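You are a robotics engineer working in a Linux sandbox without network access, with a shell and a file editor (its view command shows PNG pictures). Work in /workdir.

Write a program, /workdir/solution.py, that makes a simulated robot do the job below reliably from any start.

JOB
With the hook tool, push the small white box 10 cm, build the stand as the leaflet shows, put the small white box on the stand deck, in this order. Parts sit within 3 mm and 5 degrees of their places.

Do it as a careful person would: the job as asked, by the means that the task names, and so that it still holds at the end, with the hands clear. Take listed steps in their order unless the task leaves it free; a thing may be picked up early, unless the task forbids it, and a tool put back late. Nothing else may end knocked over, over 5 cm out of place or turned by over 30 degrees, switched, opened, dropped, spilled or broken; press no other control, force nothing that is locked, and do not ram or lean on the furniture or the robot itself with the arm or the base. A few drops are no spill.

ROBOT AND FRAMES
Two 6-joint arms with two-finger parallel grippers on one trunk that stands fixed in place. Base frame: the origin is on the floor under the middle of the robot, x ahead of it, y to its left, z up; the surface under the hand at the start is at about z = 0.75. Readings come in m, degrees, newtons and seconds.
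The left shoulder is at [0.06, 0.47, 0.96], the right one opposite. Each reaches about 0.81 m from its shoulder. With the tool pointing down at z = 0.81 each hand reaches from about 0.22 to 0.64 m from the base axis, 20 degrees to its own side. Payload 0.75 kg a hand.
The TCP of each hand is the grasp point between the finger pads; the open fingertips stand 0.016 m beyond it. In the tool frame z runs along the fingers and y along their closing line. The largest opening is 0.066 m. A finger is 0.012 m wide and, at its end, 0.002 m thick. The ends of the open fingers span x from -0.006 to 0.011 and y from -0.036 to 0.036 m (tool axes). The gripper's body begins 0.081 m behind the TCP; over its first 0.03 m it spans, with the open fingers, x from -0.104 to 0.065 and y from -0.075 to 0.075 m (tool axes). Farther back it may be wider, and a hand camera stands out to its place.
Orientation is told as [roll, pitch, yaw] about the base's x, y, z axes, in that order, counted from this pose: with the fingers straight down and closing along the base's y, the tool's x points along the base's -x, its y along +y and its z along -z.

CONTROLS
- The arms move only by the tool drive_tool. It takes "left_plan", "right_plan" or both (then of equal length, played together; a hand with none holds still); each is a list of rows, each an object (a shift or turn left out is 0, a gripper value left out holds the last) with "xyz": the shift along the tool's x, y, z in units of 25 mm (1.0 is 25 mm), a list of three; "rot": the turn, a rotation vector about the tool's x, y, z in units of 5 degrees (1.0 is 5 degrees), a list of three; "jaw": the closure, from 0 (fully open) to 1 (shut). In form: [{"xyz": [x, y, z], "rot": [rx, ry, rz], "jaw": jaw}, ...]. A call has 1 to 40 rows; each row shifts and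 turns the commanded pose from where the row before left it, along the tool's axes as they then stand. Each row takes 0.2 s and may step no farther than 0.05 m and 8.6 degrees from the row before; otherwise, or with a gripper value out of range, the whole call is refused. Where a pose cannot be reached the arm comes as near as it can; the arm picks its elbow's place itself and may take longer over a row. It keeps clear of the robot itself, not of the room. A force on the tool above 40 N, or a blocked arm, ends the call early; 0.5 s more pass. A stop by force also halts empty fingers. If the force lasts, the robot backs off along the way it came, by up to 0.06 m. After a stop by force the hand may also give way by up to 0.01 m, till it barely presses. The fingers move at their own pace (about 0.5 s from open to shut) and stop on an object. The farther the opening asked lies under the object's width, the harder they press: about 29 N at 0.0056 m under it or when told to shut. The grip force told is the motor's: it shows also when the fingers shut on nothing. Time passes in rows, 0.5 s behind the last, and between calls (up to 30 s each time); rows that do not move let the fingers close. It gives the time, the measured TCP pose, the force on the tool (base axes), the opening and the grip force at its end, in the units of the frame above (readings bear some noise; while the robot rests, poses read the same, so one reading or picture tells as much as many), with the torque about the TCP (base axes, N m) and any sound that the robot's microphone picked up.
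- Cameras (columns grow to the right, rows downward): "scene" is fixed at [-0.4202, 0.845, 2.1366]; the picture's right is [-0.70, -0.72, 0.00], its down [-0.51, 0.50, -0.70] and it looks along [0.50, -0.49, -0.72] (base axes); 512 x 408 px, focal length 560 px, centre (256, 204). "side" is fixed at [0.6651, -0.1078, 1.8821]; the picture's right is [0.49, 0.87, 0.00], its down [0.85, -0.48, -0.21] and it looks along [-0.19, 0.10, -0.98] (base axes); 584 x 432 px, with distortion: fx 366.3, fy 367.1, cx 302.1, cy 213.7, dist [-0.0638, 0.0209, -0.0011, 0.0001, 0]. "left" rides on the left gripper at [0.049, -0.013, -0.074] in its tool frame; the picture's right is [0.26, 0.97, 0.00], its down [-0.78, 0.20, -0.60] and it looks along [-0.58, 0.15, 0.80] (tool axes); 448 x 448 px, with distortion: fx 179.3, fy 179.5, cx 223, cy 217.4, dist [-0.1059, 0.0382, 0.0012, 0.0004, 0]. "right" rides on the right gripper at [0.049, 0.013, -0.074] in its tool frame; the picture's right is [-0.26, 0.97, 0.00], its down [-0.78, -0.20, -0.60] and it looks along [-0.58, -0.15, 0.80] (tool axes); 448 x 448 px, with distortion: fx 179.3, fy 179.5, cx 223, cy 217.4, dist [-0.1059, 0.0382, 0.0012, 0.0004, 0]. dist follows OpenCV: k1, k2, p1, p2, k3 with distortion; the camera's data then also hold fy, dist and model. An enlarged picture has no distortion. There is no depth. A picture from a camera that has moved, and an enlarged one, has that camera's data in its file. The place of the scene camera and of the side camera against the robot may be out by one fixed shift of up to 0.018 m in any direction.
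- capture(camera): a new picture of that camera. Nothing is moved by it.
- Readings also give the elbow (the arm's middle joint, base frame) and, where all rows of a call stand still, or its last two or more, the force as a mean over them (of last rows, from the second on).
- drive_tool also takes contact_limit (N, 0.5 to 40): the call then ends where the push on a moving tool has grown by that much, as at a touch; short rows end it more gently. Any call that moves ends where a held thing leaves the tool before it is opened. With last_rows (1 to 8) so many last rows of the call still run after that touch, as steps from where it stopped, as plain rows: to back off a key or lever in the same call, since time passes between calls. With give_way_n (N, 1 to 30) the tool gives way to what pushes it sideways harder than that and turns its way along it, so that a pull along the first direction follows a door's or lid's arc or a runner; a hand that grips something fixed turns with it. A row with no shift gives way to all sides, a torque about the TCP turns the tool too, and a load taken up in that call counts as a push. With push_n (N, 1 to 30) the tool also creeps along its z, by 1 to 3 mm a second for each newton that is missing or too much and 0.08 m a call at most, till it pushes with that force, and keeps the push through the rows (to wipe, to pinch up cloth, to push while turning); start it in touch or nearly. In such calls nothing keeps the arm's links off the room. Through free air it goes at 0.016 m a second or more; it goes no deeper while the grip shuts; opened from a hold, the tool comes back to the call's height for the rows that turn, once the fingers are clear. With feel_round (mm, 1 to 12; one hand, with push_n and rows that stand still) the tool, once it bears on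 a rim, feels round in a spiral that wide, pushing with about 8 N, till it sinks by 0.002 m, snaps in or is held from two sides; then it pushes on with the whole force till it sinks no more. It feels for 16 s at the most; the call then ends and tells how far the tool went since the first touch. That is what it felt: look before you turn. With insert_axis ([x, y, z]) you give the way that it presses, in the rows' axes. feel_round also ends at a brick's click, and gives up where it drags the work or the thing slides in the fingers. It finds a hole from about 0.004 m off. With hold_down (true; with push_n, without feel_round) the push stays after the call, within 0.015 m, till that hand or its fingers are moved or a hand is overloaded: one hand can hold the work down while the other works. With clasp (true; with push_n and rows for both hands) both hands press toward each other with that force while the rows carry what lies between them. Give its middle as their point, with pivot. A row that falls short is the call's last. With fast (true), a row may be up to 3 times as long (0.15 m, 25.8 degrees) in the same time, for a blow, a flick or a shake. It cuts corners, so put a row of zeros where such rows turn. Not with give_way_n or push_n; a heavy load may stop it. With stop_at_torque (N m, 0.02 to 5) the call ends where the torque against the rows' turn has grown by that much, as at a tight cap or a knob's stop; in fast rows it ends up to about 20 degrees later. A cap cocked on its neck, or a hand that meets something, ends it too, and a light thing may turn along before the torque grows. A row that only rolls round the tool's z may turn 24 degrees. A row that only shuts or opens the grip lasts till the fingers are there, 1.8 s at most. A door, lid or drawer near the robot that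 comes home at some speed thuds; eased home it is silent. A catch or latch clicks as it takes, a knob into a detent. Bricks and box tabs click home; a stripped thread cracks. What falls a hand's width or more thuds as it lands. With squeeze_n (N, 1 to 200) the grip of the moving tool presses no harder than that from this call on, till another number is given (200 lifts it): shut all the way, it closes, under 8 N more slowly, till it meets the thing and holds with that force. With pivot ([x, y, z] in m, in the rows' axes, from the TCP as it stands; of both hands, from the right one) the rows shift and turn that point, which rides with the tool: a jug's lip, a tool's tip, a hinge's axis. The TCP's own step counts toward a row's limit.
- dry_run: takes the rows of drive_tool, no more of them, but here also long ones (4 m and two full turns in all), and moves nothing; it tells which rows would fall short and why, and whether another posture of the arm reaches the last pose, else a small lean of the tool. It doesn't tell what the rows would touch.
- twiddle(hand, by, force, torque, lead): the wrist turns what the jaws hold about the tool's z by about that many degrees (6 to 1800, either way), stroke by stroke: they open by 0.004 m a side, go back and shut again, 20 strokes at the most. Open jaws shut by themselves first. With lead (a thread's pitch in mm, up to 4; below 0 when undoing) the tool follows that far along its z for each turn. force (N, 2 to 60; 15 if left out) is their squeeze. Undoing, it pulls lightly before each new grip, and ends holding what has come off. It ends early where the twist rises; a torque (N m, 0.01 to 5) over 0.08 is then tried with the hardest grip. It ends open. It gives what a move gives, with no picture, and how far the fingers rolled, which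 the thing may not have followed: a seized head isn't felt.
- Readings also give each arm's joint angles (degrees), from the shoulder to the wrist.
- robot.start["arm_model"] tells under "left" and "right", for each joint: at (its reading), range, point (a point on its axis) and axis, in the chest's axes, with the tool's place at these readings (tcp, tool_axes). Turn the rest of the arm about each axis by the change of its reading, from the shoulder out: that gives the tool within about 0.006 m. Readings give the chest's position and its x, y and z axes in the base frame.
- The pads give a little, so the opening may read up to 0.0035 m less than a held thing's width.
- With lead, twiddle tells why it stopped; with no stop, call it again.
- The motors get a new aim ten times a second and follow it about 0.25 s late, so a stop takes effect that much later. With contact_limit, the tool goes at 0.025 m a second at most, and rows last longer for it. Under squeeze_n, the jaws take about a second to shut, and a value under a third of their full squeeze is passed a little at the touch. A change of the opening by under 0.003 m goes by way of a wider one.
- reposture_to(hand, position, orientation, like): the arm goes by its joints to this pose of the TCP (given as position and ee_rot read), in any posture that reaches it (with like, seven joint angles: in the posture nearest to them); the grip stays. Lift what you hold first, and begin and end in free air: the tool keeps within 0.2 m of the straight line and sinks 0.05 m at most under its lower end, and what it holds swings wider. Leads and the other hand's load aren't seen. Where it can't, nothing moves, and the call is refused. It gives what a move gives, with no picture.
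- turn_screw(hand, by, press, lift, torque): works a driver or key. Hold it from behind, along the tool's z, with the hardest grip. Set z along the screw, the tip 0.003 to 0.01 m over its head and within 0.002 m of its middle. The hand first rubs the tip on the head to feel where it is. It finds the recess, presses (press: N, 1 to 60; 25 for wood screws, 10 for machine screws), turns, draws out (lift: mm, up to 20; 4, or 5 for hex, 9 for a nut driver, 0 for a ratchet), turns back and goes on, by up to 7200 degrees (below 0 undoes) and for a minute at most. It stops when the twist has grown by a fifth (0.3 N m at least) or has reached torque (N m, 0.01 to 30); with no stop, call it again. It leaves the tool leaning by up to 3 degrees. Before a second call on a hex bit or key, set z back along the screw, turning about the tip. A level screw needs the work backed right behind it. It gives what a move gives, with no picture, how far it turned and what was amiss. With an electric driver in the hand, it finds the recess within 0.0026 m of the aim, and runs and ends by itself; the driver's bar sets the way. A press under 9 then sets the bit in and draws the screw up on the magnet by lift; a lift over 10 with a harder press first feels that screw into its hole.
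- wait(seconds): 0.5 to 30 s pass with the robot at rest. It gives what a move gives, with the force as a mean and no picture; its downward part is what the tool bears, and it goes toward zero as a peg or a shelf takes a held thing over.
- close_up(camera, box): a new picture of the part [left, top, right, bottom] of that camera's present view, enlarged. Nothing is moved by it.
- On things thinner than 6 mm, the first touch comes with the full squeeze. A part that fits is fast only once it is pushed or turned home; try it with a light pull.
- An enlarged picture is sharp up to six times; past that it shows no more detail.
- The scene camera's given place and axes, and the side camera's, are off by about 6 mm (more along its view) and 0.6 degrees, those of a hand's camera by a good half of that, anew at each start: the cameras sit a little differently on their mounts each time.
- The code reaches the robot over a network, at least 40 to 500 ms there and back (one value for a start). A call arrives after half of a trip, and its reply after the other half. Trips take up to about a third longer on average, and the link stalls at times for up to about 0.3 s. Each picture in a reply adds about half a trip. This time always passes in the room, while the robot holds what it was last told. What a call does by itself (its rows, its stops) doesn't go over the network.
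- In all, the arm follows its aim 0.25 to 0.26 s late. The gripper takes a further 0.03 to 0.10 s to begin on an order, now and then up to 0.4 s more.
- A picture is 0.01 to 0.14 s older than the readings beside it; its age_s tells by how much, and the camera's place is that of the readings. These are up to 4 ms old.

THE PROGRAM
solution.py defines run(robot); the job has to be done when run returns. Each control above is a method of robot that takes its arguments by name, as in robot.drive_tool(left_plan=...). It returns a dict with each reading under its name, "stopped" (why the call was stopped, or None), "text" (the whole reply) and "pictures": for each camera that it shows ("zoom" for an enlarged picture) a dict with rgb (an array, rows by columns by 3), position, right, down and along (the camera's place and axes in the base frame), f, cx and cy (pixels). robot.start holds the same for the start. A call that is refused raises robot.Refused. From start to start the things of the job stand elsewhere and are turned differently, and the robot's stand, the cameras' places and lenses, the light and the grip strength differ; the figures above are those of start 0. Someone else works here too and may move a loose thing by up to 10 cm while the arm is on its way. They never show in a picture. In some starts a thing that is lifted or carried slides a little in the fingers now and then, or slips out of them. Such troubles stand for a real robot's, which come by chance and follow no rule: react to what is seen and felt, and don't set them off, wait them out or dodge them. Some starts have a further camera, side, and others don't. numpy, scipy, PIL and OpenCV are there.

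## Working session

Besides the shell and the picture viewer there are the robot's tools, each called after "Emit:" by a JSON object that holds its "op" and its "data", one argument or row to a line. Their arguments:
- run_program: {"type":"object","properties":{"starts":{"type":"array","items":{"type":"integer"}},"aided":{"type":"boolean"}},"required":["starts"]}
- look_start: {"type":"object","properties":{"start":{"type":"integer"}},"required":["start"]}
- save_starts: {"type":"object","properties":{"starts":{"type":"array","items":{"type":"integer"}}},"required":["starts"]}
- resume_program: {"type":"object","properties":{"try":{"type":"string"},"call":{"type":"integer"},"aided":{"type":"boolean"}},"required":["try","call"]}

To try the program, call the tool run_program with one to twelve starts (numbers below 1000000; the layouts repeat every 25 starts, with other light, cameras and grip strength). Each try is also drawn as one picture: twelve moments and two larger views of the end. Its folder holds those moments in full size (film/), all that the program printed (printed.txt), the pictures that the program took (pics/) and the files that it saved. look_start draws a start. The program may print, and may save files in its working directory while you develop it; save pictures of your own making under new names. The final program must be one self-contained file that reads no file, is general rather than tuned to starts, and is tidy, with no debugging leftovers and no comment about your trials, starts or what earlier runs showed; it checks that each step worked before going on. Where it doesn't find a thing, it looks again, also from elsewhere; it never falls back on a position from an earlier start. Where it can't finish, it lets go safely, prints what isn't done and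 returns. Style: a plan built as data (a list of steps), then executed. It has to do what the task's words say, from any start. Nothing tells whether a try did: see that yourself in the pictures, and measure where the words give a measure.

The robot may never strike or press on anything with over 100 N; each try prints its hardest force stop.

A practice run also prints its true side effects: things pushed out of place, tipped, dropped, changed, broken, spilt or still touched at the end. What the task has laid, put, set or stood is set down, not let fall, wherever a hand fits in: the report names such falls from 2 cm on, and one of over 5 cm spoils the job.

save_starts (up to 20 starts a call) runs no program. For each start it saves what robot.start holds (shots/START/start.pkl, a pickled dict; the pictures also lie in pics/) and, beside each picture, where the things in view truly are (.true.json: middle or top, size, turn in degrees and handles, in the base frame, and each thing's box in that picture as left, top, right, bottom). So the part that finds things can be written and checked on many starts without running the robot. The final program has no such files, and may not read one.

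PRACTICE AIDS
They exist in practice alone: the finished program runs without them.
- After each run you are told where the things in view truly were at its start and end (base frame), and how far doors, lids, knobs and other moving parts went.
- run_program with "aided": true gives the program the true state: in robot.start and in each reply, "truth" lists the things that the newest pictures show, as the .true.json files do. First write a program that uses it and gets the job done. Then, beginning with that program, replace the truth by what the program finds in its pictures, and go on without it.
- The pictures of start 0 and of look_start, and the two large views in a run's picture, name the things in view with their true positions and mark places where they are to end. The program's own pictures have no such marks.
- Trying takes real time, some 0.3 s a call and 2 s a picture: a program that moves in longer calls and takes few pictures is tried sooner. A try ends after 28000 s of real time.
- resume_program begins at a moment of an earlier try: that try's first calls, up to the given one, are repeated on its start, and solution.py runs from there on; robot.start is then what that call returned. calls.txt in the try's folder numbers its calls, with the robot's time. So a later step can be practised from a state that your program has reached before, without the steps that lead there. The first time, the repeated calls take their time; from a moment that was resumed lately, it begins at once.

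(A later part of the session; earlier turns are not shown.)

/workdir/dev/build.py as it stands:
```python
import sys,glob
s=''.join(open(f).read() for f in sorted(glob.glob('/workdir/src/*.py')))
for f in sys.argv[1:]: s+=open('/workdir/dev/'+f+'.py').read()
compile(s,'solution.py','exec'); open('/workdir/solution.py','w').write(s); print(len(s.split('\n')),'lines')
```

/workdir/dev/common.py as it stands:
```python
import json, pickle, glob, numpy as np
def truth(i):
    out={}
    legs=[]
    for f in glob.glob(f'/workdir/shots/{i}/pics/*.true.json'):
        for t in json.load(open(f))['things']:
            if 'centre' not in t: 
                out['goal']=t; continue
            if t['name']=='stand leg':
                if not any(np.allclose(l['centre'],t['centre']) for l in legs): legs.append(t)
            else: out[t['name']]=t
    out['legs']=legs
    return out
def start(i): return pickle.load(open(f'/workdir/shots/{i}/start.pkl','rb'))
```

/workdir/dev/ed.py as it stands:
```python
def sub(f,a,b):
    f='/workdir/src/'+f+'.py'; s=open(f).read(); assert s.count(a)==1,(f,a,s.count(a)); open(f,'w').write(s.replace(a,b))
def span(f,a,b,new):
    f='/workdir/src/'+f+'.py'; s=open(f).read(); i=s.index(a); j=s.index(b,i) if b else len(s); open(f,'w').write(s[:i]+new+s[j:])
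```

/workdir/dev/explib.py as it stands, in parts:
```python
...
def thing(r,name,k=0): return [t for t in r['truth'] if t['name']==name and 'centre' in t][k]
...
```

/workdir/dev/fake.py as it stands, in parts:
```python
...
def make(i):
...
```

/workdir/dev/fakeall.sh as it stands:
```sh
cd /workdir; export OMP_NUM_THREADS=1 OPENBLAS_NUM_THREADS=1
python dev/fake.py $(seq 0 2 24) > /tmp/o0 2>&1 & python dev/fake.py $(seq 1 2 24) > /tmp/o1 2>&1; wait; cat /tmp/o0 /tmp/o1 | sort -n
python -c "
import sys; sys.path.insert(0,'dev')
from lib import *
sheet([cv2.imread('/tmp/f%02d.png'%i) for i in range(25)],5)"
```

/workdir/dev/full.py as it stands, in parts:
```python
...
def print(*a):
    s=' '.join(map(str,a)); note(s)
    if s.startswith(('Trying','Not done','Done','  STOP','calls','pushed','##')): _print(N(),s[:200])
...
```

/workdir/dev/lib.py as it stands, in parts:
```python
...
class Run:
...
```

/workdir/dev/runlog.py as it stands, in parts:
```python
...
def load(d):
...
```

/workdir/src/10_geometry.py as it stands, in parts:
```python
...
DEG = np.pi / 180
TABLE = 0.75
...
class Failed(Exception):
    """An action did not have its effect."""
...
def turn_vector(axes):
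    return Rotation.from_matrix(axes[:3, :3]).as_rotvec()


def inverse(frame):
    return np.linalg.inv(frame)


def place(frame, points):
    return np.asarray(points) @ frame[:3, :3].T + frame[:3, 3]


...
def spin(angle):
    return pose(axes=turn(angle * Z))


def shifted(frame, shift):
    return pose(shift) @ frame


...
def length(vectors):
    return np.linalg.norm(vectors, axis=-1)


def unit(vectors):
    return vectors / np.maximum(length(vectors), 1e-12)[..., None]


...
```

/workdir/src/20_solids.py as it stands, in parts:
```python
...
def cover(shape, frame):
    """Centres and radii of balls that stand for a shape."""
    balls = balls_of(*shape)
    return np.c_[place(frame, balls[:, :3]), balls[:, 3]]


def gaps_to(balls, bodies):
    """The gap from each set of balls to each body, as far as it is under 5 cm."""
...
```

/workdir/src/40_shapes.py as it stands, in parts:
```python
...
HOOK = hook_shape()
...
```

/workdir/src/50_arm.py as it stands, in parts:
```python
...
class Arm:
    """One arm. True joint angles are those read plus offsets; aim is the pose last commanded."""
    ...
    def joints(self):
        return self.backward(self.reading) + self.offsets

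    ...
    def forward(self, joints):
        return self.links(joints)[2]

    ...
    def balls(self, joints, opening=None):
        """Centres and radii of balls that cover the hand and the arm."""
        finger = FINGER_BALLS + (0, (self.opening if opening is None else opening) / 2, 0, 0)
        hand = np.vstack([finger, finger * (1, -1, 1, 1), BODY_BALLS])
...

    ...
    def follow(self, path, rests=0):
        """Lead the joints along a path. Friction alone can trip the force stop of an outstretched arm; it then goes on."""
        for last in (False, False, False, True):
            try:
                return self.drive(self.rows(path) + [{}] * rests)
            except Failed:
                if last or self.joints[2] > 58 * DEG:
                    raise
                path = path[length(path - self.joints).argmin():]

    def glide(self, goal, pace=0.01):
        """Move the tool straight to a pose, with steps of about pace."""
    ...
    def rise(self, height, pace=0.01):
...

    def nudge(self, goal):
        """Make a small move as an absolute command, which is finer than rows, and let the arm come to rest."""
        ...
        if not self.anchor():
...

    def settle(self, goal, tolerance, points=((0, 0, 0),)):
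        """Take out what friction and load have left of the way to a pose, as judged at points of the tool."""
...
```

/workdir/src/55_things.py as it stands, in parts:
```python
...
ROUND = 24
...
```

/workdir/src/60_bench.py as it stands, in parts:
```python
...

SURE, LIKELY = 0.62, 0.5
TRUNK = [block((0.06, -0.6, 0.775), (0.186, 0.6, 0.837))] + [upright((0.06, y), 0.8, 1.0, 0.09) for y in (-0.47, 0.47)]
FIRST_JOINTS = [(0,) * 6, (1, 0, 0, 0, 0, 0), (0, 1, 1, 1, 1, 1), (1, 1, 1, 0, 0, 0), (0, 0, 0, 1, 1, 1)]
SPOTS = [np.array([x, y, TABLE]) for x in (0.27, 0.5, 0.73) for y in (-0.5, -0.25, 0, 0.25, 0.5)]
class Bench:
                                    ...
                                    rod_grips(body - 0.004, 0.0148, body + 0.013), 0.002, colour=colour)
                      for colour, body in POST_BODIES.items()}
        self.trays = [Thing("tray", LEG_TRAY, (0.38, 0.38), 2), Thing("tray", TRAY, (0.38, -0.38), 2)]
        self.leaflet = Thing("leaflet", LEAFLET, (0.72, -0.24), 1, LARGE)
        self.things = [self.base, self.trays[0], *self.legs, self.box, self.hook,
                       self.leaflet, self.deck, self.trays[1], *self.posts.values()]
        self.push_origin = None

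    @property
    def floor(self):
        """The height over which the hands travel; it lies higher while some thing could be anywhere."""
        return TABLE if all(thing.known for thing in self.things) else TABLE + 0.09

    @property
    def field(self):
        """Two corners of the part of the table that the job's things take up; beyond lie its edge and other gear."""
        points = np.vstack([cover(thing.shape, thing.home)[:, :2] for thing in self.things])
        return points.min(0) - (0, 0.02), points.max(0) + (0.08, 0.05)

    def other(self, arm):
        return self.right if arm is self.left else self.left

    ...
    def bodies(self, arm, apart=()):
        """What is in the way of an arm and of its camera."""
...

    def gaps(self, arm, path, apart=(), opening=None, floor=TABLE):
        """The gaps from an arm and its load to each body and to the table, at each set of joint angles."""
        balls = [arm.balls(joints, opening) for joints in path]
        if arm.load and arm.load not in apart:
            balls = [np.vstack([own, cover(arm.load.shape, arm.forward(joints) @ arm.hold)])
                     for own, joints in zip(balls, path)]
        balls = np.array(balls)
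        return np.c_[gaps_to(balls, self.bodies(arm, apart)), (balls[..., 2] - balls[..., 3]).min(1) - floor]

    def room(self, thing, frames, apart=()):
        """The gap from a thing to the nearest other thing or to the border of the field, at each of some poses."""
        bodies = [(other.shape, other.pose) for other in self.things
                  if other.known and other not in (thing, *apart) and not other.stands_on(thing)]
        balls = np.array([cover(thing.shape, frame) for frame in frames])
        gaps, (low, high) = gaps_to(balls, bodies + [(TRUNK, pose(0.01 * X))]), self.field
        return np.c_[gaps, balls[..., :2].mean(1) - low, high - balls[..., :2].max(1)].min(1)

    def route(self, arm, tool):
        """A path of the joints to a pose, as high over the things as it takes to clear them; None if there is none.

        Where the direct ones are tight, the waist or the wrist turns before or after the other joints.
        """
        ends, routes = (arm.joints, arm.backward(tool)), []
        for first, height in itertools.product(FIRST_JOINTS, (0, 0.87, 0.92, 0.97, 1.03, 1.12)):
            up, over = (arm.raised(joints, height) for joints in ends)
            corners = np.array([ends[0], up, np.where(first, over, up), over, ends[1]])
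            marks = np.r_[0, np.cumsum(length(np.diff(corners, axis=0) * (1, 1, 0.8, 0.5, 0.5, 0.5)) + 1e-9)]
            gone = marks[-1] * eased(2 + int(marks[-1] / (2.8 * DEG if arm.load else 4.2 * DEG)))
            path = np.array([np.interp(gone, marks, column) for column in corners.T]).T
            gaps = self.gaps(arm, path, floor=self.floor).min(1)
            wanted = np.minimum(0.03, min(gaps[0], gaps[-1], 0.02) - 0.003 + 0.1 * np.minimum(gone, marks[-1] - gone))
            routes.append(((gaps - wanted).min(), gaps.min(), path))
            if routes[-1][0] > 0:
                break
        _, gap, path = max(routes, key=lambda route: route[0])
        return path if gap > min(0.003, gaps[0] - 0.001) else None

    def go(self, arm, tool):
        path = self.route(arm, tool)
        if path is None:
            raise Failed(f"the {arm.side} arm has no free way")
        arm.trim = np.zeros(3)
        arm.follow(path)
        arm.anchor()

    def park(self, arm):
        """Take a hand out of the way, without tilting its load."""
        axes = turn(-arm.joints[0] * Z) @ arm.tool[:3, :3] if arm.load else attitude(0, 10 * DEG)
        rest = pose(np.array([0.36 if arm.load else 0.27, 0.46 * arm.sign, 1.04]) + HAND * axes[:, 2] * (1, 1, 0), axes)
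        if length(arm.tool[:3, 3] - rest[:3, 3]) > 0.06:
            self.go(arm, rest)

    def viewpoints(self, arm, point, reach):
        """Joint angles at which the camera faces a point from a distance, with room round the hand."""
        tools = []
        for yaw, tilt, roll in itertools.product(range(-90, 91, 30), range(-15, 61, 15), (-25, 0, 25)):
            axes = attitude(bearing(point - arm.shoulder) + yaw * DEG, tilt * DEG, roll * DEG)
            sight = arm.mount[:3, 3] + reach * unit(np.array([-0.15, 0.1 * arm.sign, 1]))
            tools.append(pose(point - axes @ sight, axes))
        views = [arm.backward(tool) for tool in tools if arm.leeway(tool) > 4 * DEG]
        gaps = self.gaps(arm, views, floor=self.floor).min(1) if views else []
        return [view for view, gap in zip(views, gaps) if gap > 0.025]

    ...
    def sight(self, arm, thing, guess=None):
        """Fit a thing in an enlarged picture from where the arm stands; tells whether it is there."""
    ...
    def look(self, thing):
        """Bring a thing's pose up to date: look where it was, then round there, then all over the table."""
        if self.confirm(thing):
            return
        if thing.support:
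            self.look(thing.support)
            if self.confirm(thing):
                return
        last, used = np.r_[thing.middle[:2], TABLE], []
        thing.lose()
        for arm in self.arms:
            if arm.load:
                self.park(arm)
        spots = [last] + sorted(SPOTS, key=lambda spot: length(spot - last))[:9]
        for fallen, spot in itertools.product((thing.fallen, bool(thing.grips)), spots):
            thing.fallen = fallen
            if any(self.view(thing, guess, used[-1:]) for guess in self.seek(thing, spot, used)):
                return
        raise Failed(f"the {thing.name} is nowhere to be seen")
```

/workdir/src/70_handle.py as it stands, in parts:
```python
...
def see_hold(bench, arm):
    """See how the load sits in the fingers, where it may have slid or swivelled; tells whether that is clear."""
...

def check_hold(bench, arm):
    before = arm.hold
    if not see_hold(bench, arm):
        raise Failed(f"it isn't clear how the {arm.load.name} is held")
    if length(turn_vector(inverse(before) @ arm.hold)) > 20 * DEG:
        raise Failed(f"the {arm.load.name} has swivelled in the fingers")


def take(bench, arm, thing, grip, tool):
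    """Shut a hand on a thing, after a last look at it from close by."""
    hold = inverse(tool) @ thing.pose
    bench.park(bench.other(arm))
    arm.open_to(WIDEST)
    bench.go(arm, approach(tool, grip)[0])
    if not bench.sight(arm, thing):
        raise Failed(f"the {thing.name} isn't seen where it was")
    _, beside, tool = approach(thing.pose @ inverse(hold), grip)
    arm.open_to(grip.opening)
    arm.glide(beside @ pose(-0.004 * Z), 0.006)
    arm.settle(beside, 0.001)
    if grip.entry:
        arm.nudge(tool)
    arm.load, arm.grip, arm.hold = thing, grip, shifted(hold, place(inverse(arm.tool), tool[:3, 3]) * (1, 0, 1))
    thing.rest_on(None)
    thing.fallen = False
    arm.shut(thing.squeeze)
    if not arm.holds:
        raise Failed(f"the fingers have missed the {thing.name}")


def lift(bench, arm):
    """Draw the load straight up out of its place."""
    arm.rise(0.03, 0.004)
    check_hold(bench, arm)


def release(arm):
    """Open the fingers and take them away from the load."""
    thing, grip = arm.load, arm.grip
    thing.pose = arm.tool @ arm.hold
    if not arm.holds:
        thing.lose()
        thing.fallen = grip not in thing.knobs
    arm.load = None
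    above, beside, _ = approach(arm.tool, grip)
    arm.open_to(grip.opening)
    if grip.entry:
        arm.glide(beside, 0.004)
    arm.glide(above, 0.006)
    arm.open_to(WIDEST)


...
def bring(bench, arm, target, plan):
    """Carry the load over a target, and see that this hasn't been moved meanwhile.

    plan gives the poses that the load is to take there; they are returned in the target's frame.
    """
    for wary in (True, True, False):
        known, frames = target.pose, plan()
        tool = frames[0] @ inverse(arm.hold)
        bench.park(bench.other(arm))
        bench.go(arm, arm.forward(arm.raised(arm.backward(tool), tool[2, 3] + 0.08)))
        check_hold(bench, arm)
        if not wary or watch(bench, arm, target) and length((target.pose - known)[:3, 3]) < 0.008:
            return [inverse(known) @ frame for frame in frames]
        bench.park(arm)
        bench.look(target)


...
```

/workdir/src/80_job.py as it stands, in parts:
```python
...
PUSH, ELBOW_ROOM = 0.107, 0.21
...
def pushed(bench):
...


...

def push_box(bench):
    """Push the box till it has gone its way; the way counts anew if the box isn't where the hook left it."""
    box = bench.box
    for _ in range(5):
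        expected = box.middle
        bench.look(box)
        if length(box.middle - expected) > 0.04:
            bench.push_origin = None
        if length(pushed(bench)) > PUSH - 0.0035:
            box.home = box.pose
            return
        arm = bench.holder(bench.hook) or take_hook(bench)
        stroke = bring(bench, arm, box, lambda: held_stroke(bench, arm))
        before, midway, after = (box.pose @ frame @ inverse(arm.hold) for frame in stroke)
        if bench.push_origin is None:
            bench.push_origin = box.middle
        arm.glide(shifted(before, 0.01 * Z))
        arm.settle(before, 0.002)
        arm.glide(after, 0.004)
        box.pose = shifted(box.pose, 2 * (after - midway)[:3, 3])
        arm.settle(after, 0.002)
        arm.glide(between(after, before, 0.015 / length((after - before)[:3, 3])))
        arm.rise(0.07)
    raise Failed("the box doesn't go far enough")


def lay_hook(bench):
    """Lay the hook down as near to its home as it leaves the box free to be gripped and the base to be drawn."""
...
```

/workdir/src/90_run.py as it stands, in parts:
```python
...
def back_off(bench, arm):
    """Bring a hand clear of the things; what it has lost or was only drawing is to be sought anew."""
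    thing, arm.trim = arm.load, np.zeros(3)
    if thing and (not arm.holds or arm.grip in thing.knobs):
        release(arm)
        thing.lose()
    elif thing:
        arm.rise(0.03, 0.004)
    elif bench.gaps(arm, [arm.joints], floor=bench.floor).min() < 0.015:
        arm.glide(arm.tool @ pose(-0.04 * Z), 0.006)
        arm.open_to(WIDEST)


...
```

```bash
cd /workdir && cp -r src bak/src_024 && grep -h "hold . deck" runs/024_*/notes.txt runs/01[89]_*/notes.txt | awk '{print $(NF>12?11:NF-1)}' | sort -n | sed -n '1,3p;$p' ; cat dev/ed.py; cat > /tmp/e.py <<'E'
from ed import *
# beyond the field
span('60_bench','    @property\n    def floor(self):','    @property\n    def field(self):','')
sub('60_bench','points.max(0) + (0.08, 0.05)\n','''points.max(0) + (0.04, 0.05)

    def headroom(self, balls):
        """How far balls are from the unknown: the gear beyond the field, and lost things, which may be anywhere."""
        above = balls[..., 2] - balls[..., 3] - TABLE - 0.09
        if not all(thing.known and thing.home is not None for thing in self.things):
            return above
        low, high = self.field
        return np.maximum(above, 0.02 + np.minimum(balls[..., 1] - low[1], (high - balls[..., :2]).min(-1)))
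''')
sub('60_bench','''    def gaps(self, arm, path, apart=(), opening=None, floor=TABLE):
        """The gaps from an arm and its load to each body and to the table, at each set of joint angles."""''',
'''    def gaps(self, arm, path, apart=(), opening=None, wary=False):
        """For each set of joint angles, the gaps from an arm and its load to bodies, table and, if wary, the unknown."""''')
sub('60_bench','''        return np.c_[gaps_to(balls, self.bodies(arm, apart)), (balls[..., 2] - balls[..., 3]).min(1) - floor]''',
'''        under = np.minimum(balls[..., 2] - balls[..., 3] - TABLE, self.headroom(balls) if wary else np.inf)
        return np.c_[gaps_to(balls, self.bodies(arm, apart)), under.min(1)]''')
sub('60_bench','self.gaps(arm, path, floor=self.floor)','self.gaps(arm, path, wary=True)')
sub('60_bench','self.gaps(arm, views, floor=self.floor)','self.gaps(arm, views, wary=True)')
sub('90_run','floor=bench.floor','wary=True')
sub('60_bench','''    def go(self, arm, tool):
        path = self.route(arm, tool)
        if path is None:''','''    def go(self, arm, tool, detour=True):
        """Move a hand to a pose by a free way, if need be by way of its parking place."""
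        path = self.route(arm, tool)
        if path is None and detour:
            self.park(arm)
            path = self.route(arm, tool)
        if path is None:''')
sub('60_bench','self.go(arm, rest)','self.go(arm, rest, detour=False)')
sub('60_bench','''        spots = [last] + sorted(SPOTS, key=lambda spot: length(spot - last))[:9]
        for fallen, spot in itertools.product((thing.fallen, bool(thing.grips)), spots):
            thing.fallen = fallen
''','''        spots = [last] + sorted(SPOTS, key=lambda spot: length(spot - last))
        for index, spot in enumerate(spots[:10] + spots):
            thing.fallen |= index >= 10 and bool(thing.grips)
''')
sub('50_arm','''            except Failed:
                if last or self.joints[2] > 58 * DEG:''','''            except Failed as trouble:
                if last or "force" not in str(trouble) or self.joints[2] > 58 * DEG:''')
span('70_handle','def check_hold(bench, arm):','def take(','''def check_hold(bench, arm, play=20 * DEG):
    before = arm.hold
    if not see_hold(bench, arm):
        raise Failed(f"it isn't clear how the {arm.load.name} is held")
    if length(turn_vector(inverse(before) @ arm.hold)) > play:
        raise Failed(f"the {arm.load.name} has swivelled in the fingers")


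''')
span('70_handle','def lift(bench, arm):','def release(','''def lift(bench, arm):
    """Draw the load straight up out of its place; if it doesn't hang true it is put back, unless it would topple."""
    start, hold, slim = arm.tool, arm.hold, arm.load.fold == ROUND
    arm.rise(0.03, 0.004)
    try:
        check_hold(bench, arm, (20 if slim else 10) * DEG)
    except Failed:
        if arm.holds and not slim:
            arm.glide(start, 0.003)
            arm.hold = hold
            release(arm)
        raise


''')
sub('70_handle','tool[2, 3] + 0.08)))','tool[2, 3] + max(0.08, arm.load.radius / 2))))')
sub('80_job','''def push_box(bench):''','''def sweep(bench, arm, before, midway, after):
    """Lower the hook behind the box and push through poses of the tool; a look at the box sets the last bit."""
    box, travel = bench.box, 2 * (after - midway)[:3, 3]
    way, rest = unit(travel), min(0.016, length(travel) / 3)
    for height in (0.06, 0.01):
        arm.glide(shifted(before, height * Z))
    arm.settle(before, 0.002)
    arm.glide(shifted(after, -rest * way), 0.004)
    box.pose = shifted(box.pose, travel - rest * way)
    if any(bench.sight(arm, box, box.pose @ spin(yaw * DEG)) for yaw in (0, 15, -15, 30, -30, 45)):
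        rest = np.clip(PUSH - length(pushed(bench)), 0, 0.03)
        after = shifted(after, ((arm.tool - after)[:3, 3] @ way + rest) * way)
    box.pose = shifted(box.pose, rest * way)
    arm.glide(after, 0.002)
    arm.nudge(after)
    arm.glide(shifted(after, -0.015 * way))
    arm.rise(0.07)


def push_box(bench):''')
span('80_job','        before, midway, after = (box.pose @ frame','    raise Failed("the box doesn\'t go far enough")','''        if bench.push_origin is None:
            bench.push_origin = box.middle
        sweep(bench, arm, *(box.pose @ frame @ inverse(arm.hold) for frame in stroke))
''')
E
cd dev; PYTHONPATH=. python /tmp/e.py; cd ..; grep -n "floor" src/60_bench.py src/7* src/8* src/9* dev/fake.py dev/fuzz.py; cat dev/fuzz.py
```

```text
-0.7
-0.6
-0.5
6.3
def sub(f,a,b):
    f='/workdir/src/'+f+'.py'; s=open(f).read(); assert s.count(a)==1,(f,a,s.count(a)); open(f,'w').write(s.replace(a,b))
def span(f,a,b,new):
    f='/workdir/src/'+f+'.py'; s=open(f).read(); i=s.index(a); j=s.index(b,i) if b else len(s); open(f,'w').write(s[:i]+new+s[j:])
"""Kinematic-only runs on mixed, jittered layouts with random upsets."""
import sys,os,warnings; warnings.simplefilter("ignore"); sys.path.insert(0,"/workdir/dev")
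import lib; from lib import *
import fake; from fake import make,paint,desc
import traceback
def offset(b): 
    m=(b.trays[0].pose[:3,3]-(.372,.418,0)); return np.r_[np.round(m[0]/.05)*.05,np.round(m[1]/.05)*.05,0]
def gap(b,t,T,apart=()):
    return gaps_to(cover(t.shape,T),[(o.shape,o.pose) for o in b.things if o.known and o is not t and o not in apart and not o.stands_on(t) and not b.holder(o)]+[(TRUNK,pose())]).min()
def layout(seed):
    g=np.random.default_rng(seed); U=lambda a:g.uniform(-a,a)
    if seed<100: return make(seed%25),g
    while True:
        A=g.choice([0,1,3,11,16]) if g.random()<.25 else g.integers(25); b,r=make(int(A)),make(int(g.choice([i for i in range(25) if i not in(9,20,24)])))
        d=offset(b)-offset(r)
        for x,y in zip([b.trays[1],b.deck,*b.posts.values()],[r.trays[1],r.deck,*r.posts.values()]): x.pose=shifted(y.pose,d)
        b.base.pose=flat(*(offset(b)+(g.uniform(.39,.485),g.uniform(-.1,.18),0))[:2],U(np.pi))
        jit=lambda t,a,w:setattr(t,'pose',shifted(turned(t.pose,U(w*DEG)*Z,t.middle),(U(a),U(a),0)))
        jit(b.hook,.02,5); jit(b.box,.025,25)
        if b.deck.pose[2,2]>.9995: jit(b.deck,.01,180)
        else: b.deck.pose=shifted(b.deck.pose@spin(U(np.pi)),.002*Z)
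        for c in('green','blue'):
            p=b.posts[c]
            if p.pose[2,3]<.752: jit(p,.04,180)
            if g.random()<.04 and p.pose[2,2]>.9: p.pose=flat(*p.middle[:2],U(np.pi),p.pose[2,3]+.008)@pose(axes=turn(90*DEG*Y))@pose(-p.centre)
        ok=all(gap(b,t,t.pose)>.008 for t in(b.base,b.box,b.hook)) and all(gap(b,p,shifted(p.pose,.006*Z))>.002 for p in b.posts.values()) and gap(b,b.deck,b.deck.pose,b.trays)>.003
        if ok: break
    for t in b.things: t.home=t.pose
    return b,g
O={k:getattr(lib,k) for k in('take','release','best_stroke','drag','lift')}; O['look']=Bench.look; O['settle']=Arm.settle
def one(seed):
    b,g=layout(seed); U=lambda a:g.uniform(-a,a); im=np.full((240,380,3),255,np.uint8); paint(im,b,b.things,(200,200,200)); out=[]; t0=time.time(); TRUE={}
    ev=dict(move=g.random()<.3,slip=g.choice([b.box,b.box,b.legs[0],b.legs[2],b.legs[3],b.deck,*b.posts.values()]) if g.random()<float(os.environ.get('SLIP',.5)) else None)
    def tk(b,a,t,gr,tool):
        if t is b.base and ev['move'] and g.random()<.7:
            for _ in range(50):
                T=shifted(t.pose,g.uniform(.06,.1)*heading(U(np.pi)))
                if gap(b,t,T)>.01: ev['move']=False; TRUE[t]=T; t.lose(); paint(im,b,[(t.shape,T)],(0,200,255)); raise Failed('MOVED')
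        O['take'](b,a,t,gr,tool); out.append('%s:%s/%d'%(t.name[:4],desc(a,gr),a.leeway(a.tool)/DEG))
    def rl(a): out[-1]+='>%d'%(a.leeway(a.tool)/DEG); O['release'](a)
    def bs(b,h):
        r=O['best_stroke'](b,h)
        if len(h)==1 and b.holder(b.hook): s=r[1]; paint(im,b,[(HOOK,s[1])],(255,180,120)); b.next=flat(*b.box.pose[:2,3],bearing(unit((s[3]-s[1])[:3,3]))+U(3*DEG))
        return r
    def st(a,*k):
        O['settle'](a,*k)
        if getattr(b,'next',None) is not None: b.box.pose=b.next; b.next=None
    def dr(b,t,shift):
        knob=[]; f=lib.release
        lib.release=lambda a:(knob.append(place(a.tool,PAD)),f(a))
        try: O['drag'](b,t,shift)
        finally: lib.release=f
        a=wrap(bearing(shift)-bearing(knob[0]-t.middle)); t.pose=turned(t.pose,a*min(1,length(shift)/.1)*g.uniform(.3,1)*Z,knob[0])
    def lf(b,a):
        t=a.load; was=t.pose; O['lift'](b,a)
        if t is ev['slip']:
            ev['slip']=None; fake.TIP[0]=int(t is b.box)*int(seed%3); np.random.seed(seed); far=g.random()<.3
            for k in range(500):
                at=place(was,t.centre)+(U(.03+k*2e-4),U(.03+k*2e-4),0)+far*g.random()*(b.base.middle-t.middle)
                on=any(abs(place(inverse(y.pose),at)[:2]/(.105,.12)).max()<1 for y in b.trays)*.004
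                T=flat(*at[:2],U(np.pi),TABLE+on+.009)@pose(axes=turn(90*DEG*Y))@pose(-t.centre) if t.fold==ROUND else flat(*at[:2],bearing(was[:,0])+U(.6),TABLE+(on and .012 if t is b.deck else on))
                if gap(b,t,shifted(T,.002*Z),b.trays*(t is b.deck))>0: break
            TRUE[t]=T; paint(im,b,[(t.shape,T)],(0,200,255)); b.link.readings[a.side+'_grip_width']=0; raise Failed('SLIP '+t.name+' far'*far)
    def lk(b,t):
        if t in TRUE: t.support=None; t.pose=TRUE.pop(t)
        O['look'](b,t)
    lib.take,lib.release,lib.best_stroke,Arm.settle,lib.drag,lib.lift,Bench.look=tk,rl,bs,st,dr,lf,lk
    def pr(s,*a):
        s='['+s.split(': ')[-1]+']'
        if out[-1:]!=[s]: out.append(s)
    lib.print=pr; res='ok'
    try:
        for step in PLAN[:1]+PLAN[3:]:
            if not attempt(b,*step): res='FAILED '+step[0]; break
            if step[1] is push_box: paint(im,b,[b.box],(0,0,255))
            if step[1] is lay_hook: paint(im,b,[b.hook],(0,160,0))
            if step[1] is draw_base: paint(im,b,[b.base],(0,0,0)); paint(im,b,b.posts.values(),(255,0,255)); paint(im,b,[b.box],(0,0,140))
    except Exception: res='CRASH '+traceback.format_exc()[-400:]
    if res!='ok': pickle.dump([(t.local,b.things.index(t.support) if t.support else None,t.home) for t in b.things],open('/tmp/fz/%d.pkl'%seed,'wb'))
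    print(seed,res,'%.0fs rows %d'%(time.time()-t0,b.link.robot.rows),' '.join(out),flush=True); cv2.putText(im,'%d %s'%(seed,res[:30]),(5,20),0,.5,(0,0,0)); cv2.imwrite('/tmp/fz/%d.png'%seed,im)
    return b
def state(seed):
    b=make(0)
    for t,(l,s,h) in zip(b.things,pickle.load(open('/tmp/fz/%d.pkl'%seed,'rb'))): t.local,t.support,t.home=l,None if s is None else b.things[s],h
    clear_hands(b); return b
if __name__=='__main__':
    os.makedirs('/tmp/fz',exist_ok=True)
    for s in map(int,sys.argv[1:]): one(s)
```

```bash
cd /workdir; timeout 575 bash dev/fakeall.sh | cut -c1-220
```

```text
(no output)
```

```bash
cd /workdir && pgrep -f fake.py; cat /tmp/o0 /tmp/o1 | sort -n | cut -c1-130; grep -h FAILED /tmp/o0 /tmp/o1 | sed 's/ .*FAILED/ FAILED/'
```

```text
0 47s rows 1936 hook:l18/17>17 base:r63/15>24 leg:l0/26>21 leg:l1/23>21 leg:l1/24>30 leg:l1/25>31 deck:r7/21>26 red :r0/30>27 gree
1 71s rows 2105 hook:l36/17>16 base:r141/24>24 gree:r1/35>27 leg:l0/25>24 leg:l0/29>25 leg:l1/25>30 leg:l1/26>29 deck:r7/30>33 red
2 80s rows 2325 hook:l46/15>27 gree:r0/26>30 base:r18/27>25 leg:l0/29>24 leg:l0/30>19 leg:l1/25>30 leg:l1/25>29 deck:r7/32>34 red 
3 50s rows 2129 hook:l52/5>1 hook:l26/4>3 base:r57/19>27 leg:l0/26>19 leg:l0/27>25 leg:l0/26>25 leg:l1/25>32 deck:r25/31>26 red :r
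4 65s rows 1863 hook:l46/8>11 base:l147/9>13 gree:l0/27>27 leg:l0/29>25 leg:l1/25>28 leg:l1/24>32 leg:l1/25>25 deck:r25/24>29 red 
5 59s rows 2050 hook:l18/18>16 base:l27/7>16 leg:l0/31>22 leg:l0/30>23 leg:l1/26>31 leg:l1/25>27 deck:r7/24>36 red :r0/25>25 gree:
6 59s rows 1946 hook:l40/12>6 base:l117/26>18 leg:l0/27>22 leg:l1/20>22 leg:l1/24>30 leg:l1/24>28 deck:r7/30>28 red :r0/28>25 gree
7 84s rows 2202 hook:l46/13>9 gree:r1/20>19 base:l0/18>21 leg:l0/30>25 leg:l1/25>25 leg:l1/25>30 leg:l1/25>25 deck:r7/28>28 red :r
8 50s rows 2062 hook:l26/22>22 base:r135/24>23 leg:l0/28>21 leg:l0/27>25 leg:l0/27>24 leg:l1/24>27 deck:r7/31>27 red :r0/24>24 gre
9 49s rows 2011 hook:l22/11>2 base:l120/24>26 leg:l0/32>24 leg:l1/20>23 leg:l0/25>24 leg:l1/25>29 deck:r22/30>32 red :r0/26>25 gre
10 43s rows 2000 hook:l36/14>15 base:r207/21>28 leg:l0/30>22 leg:l0/32>26 leg:l1/25>32 leg:l1/24>28 deck:r7/33>35 red :r0/26>23 gr
11 39s rows 1917 hook:l17/8>8 base:l51/23>25 leg:l0/28>21 leg:l0/25>24 leg:l1/25>31 leg:l1/24>28 deck:r7/25>32 red :r0/26>28 gree:
12 62s rows 2223 hook:l41/12>8 base:r207/24>25 leg:l0/31>21 leg:l0/31>20 leg:l1/25>30 leg:l1/26>29 deck:r22/32>35 red :r0/27>26 gr
13 54s rows 1995 hook:l36/14>25 base:r12/27>24 leg:l0/27>21 leg:l1/26>27 leg:l0/27>26 leg:l1/25>28 deck:r22/23>35 red :r0/29>21 gr
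14 66s rows 2114 hook:l41/13>17 base:r57/22>27 gree:r0/28>24 leg:l0/29>24 leg:l0/31>25 leg:l1/25>32 leg:l1/26>32 deck:r22/27>28 re
15 81s rows 2286 hook:l46/5>22 gree:r1/24>22 blue:r0/25>25 base:l27/19>19 leg:l0/30>27 leg:l0/30>32 leg:l1/25>32 leg:l1/25>24 deck
16 42s rows 2009 hook:l12/15>14 base:l48/27>25 leg:l0/24>21 leg:l0/26>25 leg:l0/24>23 leg:l1/25>27 deck:r22/26>36 red :r0/25>24 gr
17 51s rows 1987 hook:l46/16>3 base:l87/27>16 leg:l0/27>22 leg:l0/26>24 leg:l1/24>32 leg:l1/26>28 deck:r7/16>30 red :r0/28>25 gree
4 FAILED the right arm has no free way @['fit_post', 'seat', 'fetch', 'tk', 'take', 'go']
```

```bash
cd /workdir && cat > /tmp/e.py <<'E'
from ed import *
sub('60_bench','    @property\n    def field(self):','''    @property
    def floor(self):
        """The height over which the hands travel; it lies higher while some thing could be anywhere."""
        return TABLE if all(thing.known for thing in self.things) else OVER_GEAR

    @property
    def field(self):''')
span('60_bench','    def headroom(self, balls):','    def other(','''    def headroom(self, balls):
        """How far each set of balls is from the gear that may stand beyond the field."""
        low, high = self.field
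        inside = np.minimum(balls[..., 1] - low[1], (high - balls[..., :2]).min(-1))
        return np.maximum(balls[..., 2] - balls[..., 3] - OVER_GEAR, inside + 0.02).min(-1)

''')
span('60_bench','    def gaps(self, arm, path','    def room(','''    def gaps(self, arm, path, apart=(), opening=None, floor=TABLE):
        """The gaps from an arm and its load to each body, to the table and to other gear, at each set of joint angles."""
        balls, gear = np.array([arm.balls(joints, opening) for joints in path]), np.full(len(path), np.inf)
        if arm.load and arm.load not in apart:
            load = np.array([cover(arm.load.shape, arm.forward(joints) @ arm.hold) for joints in path])
            balls, gear = np.hstack([balls, load]), self.headroom(load)
        return np.c_[gaps_to(balls, self.bodies(arm, apart)), (balls[..., 2] - balls[..., 3]).min(1) - floor, gear]

''')
sub('60_bench','self.gaps(arm, path, wary=True)','self.gaps(arm, path, floor=self.floor)')
sub('60_bench','self.gaps(arm, views, wary=True)','self.gaps(arm, views, floor=self.floor)')
sub('90_run','wary=True','floor=bench.floor')
sub('60_bench','SURE, LIKELY = 0.62, 0.5\n','SURE, LIKELY = 0.62, 0.5\nOVER_GEAR = TABLE + 0.09\n')
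E
cd dev; PYTHONPATH=. python /tmp/e.py; cd ..; export OMP_NUM_THREADS=1 OPENBLAS_NUM_THREADS=1; python dev/fake.py 4 18 20 22 24 > /tmp/o0 2>&1 & python dev/fake.py 12 19 21 23 3 > /tmp/o1 2>&1; wait; cat /tmp/o0 /tmp/o1 | sort -n | cut -c1-330
```

```text
3 49s rows 2112 hook:l52/5>1 hook:l26/4>3 base:r57/19>27 leg:l0/26>19 leg:l0/27>25 leg:l0/26>25 leg:l1/25>32 deck:r25/31>26 red :r0/25>17 gree:r1/21>39 blue:r1/25>37 box:l0/11>28 hook:l24/10>2
4 62s rows 2351 hook:l46/8>11 base:l147/9>13 gree:l0/27>27 leg:l0/29>25 leg:l1/25>28 leg:l1/24>32 leg:l1/25>25 deck:r25/24>29 red :r0/30>23 gree:l0/32>27 blue:r1/17>33 box:l0/11>19 hook:l13/24>17
12 63s rows 2223 hook:l41/12>8 base:r207/24>25 leg:l0/31>21 leg:l0/31>20 leg:l1/25>30 leg:l1/26>29 deck:r22/32>35 red :r0/27>26 gree:r0/26>25 blue:r10/25>18 blue:r4/34>23 box:l0/20>22 hook:l13/10>15
18 56s rows 1974 hook:l37/18>28 base:l189/25>25 leg:l0/29>24 leg:l0/30>20 leg:l1/24>30 leg:l1/24>30 deck:r7/26>34 red :r0/25>25 gree:r0/26>24 blue:r0/24>24 box:l0/17>22 hook:l12/28>17
19 48s rows 2087 hook:l36/16>4 base:l84/13>16 leg:l0/29>22 leg:l0/25>26 leg:l1/26>32 leg:l1/25>28 deck:r7/23>31 red :r0/27>24 gree:r3/32>30 blue:r0/25>22 box:l1/14>27 hook:l18/7>19
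20 51s rows 2022 hook:l40/7>17 base:l96/18>24 leg:l0/28>22 leg:l1/22>26 leg:l1/25>27 leg:l1/25>28 deck:r22/24>34 red :r0/29>22 gree:r1/25>35 blue:r0/18>30 box:l0/12>28 hook:l36/12>4
21 63s rows 1942 hook:l46/7>7 base:l87/24>16 leg:l0/27>22 leg:l0/25>24 leg:l1/25>32 leg:l1/25>28 deck:r24/8>28 red :r0/25>23 gree:r1/25>36 blue:r1/25>32 box:l0/9>17 hook:l13/8>20
22 61s rows 1924 hook:l36/25>23 base:l45/21>24 leg:l0/30>21 leg:l1/25>27 leg:l0/24>26 leg:l1/25>28 deck:r22/10>36 red :r0/24>20 gree:r0/28>27 blue:r0/31>30 box:l1/11>24 hook:l12/25>17
23 56s rows 1932 hook:l18/17>9 base:l162/17>16 leg:l0/28>21 leg:l1/25>25 leg:l1/26>31 leg:l1/25>27 deck:r22/30>37 red :r0/25>25 gree:r0/26>29 blue:r0/29>30 box:l1/8>33 hook:l22/7>14
24 52s rows 2083 hook:l41/14>18 base:r57/27>25 leg:l0/32>21 leg:l1/20>27 leg:l0/26>26 leg:l1/26>28 deck:r22/29>23 red :r0/26>27 gree:r0/33>24 blue:r1/23>33 box:l0/14>27 hook:l36/9>19
```

```bash
cd /workdir && cat > dev/st.py <<'E'
from fake import *
def restore(run,n):
    r=Run(run); s=r.L['states'][n]; b=make(0)
    for t,(l,sp,h) in zip(b.things,s['things']): t.local,t.support,t.home=l,None if sp is None else b.things[sp],h
    b.link.readings.update(r.calls[n-1]['r']); b.link.readings.update(r.calls[n-2]['r']); b.push_origin=s['origin']
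    for a,(o,m,nm,aim,lean,hold,load,g) in zip(b.arms,s['arms']):
        a.offsets,a.mount,a.aim,a.hold=o,m,a.reading,hold
        if load: a.load=b.things[load]; a.grip=(list(a.load.grips)+list(a.load.knobs))[g]
    return b
E
cd dev; python - <<'E'
from st import *
b=restore('024_start112',178); print(b.field)
f=Arm.follow
def follow(a,path,*k,**kw):
    if a.load and len(path)>12:
        B=np.array([cover(HOOK,a.forward(q)@a.hold) for q in path]); out=B[B[...,1]>b.field[1][1]]
        print(len(path),'max y %.3f'%B[...,1].max(),'lowest outside',(out[:,2]-out[:,3]).min() if len(out) else None)
    return f(a,path,*k,**kw)
Arm.follow=follow
lay_hook(b)
E
cd ..; python dev/build.py tail full
```

```text
(array([0.25, -0.49]), array([0.87, 0.59]))
39 max y 0.547 lowest outside None
2153 lines
```

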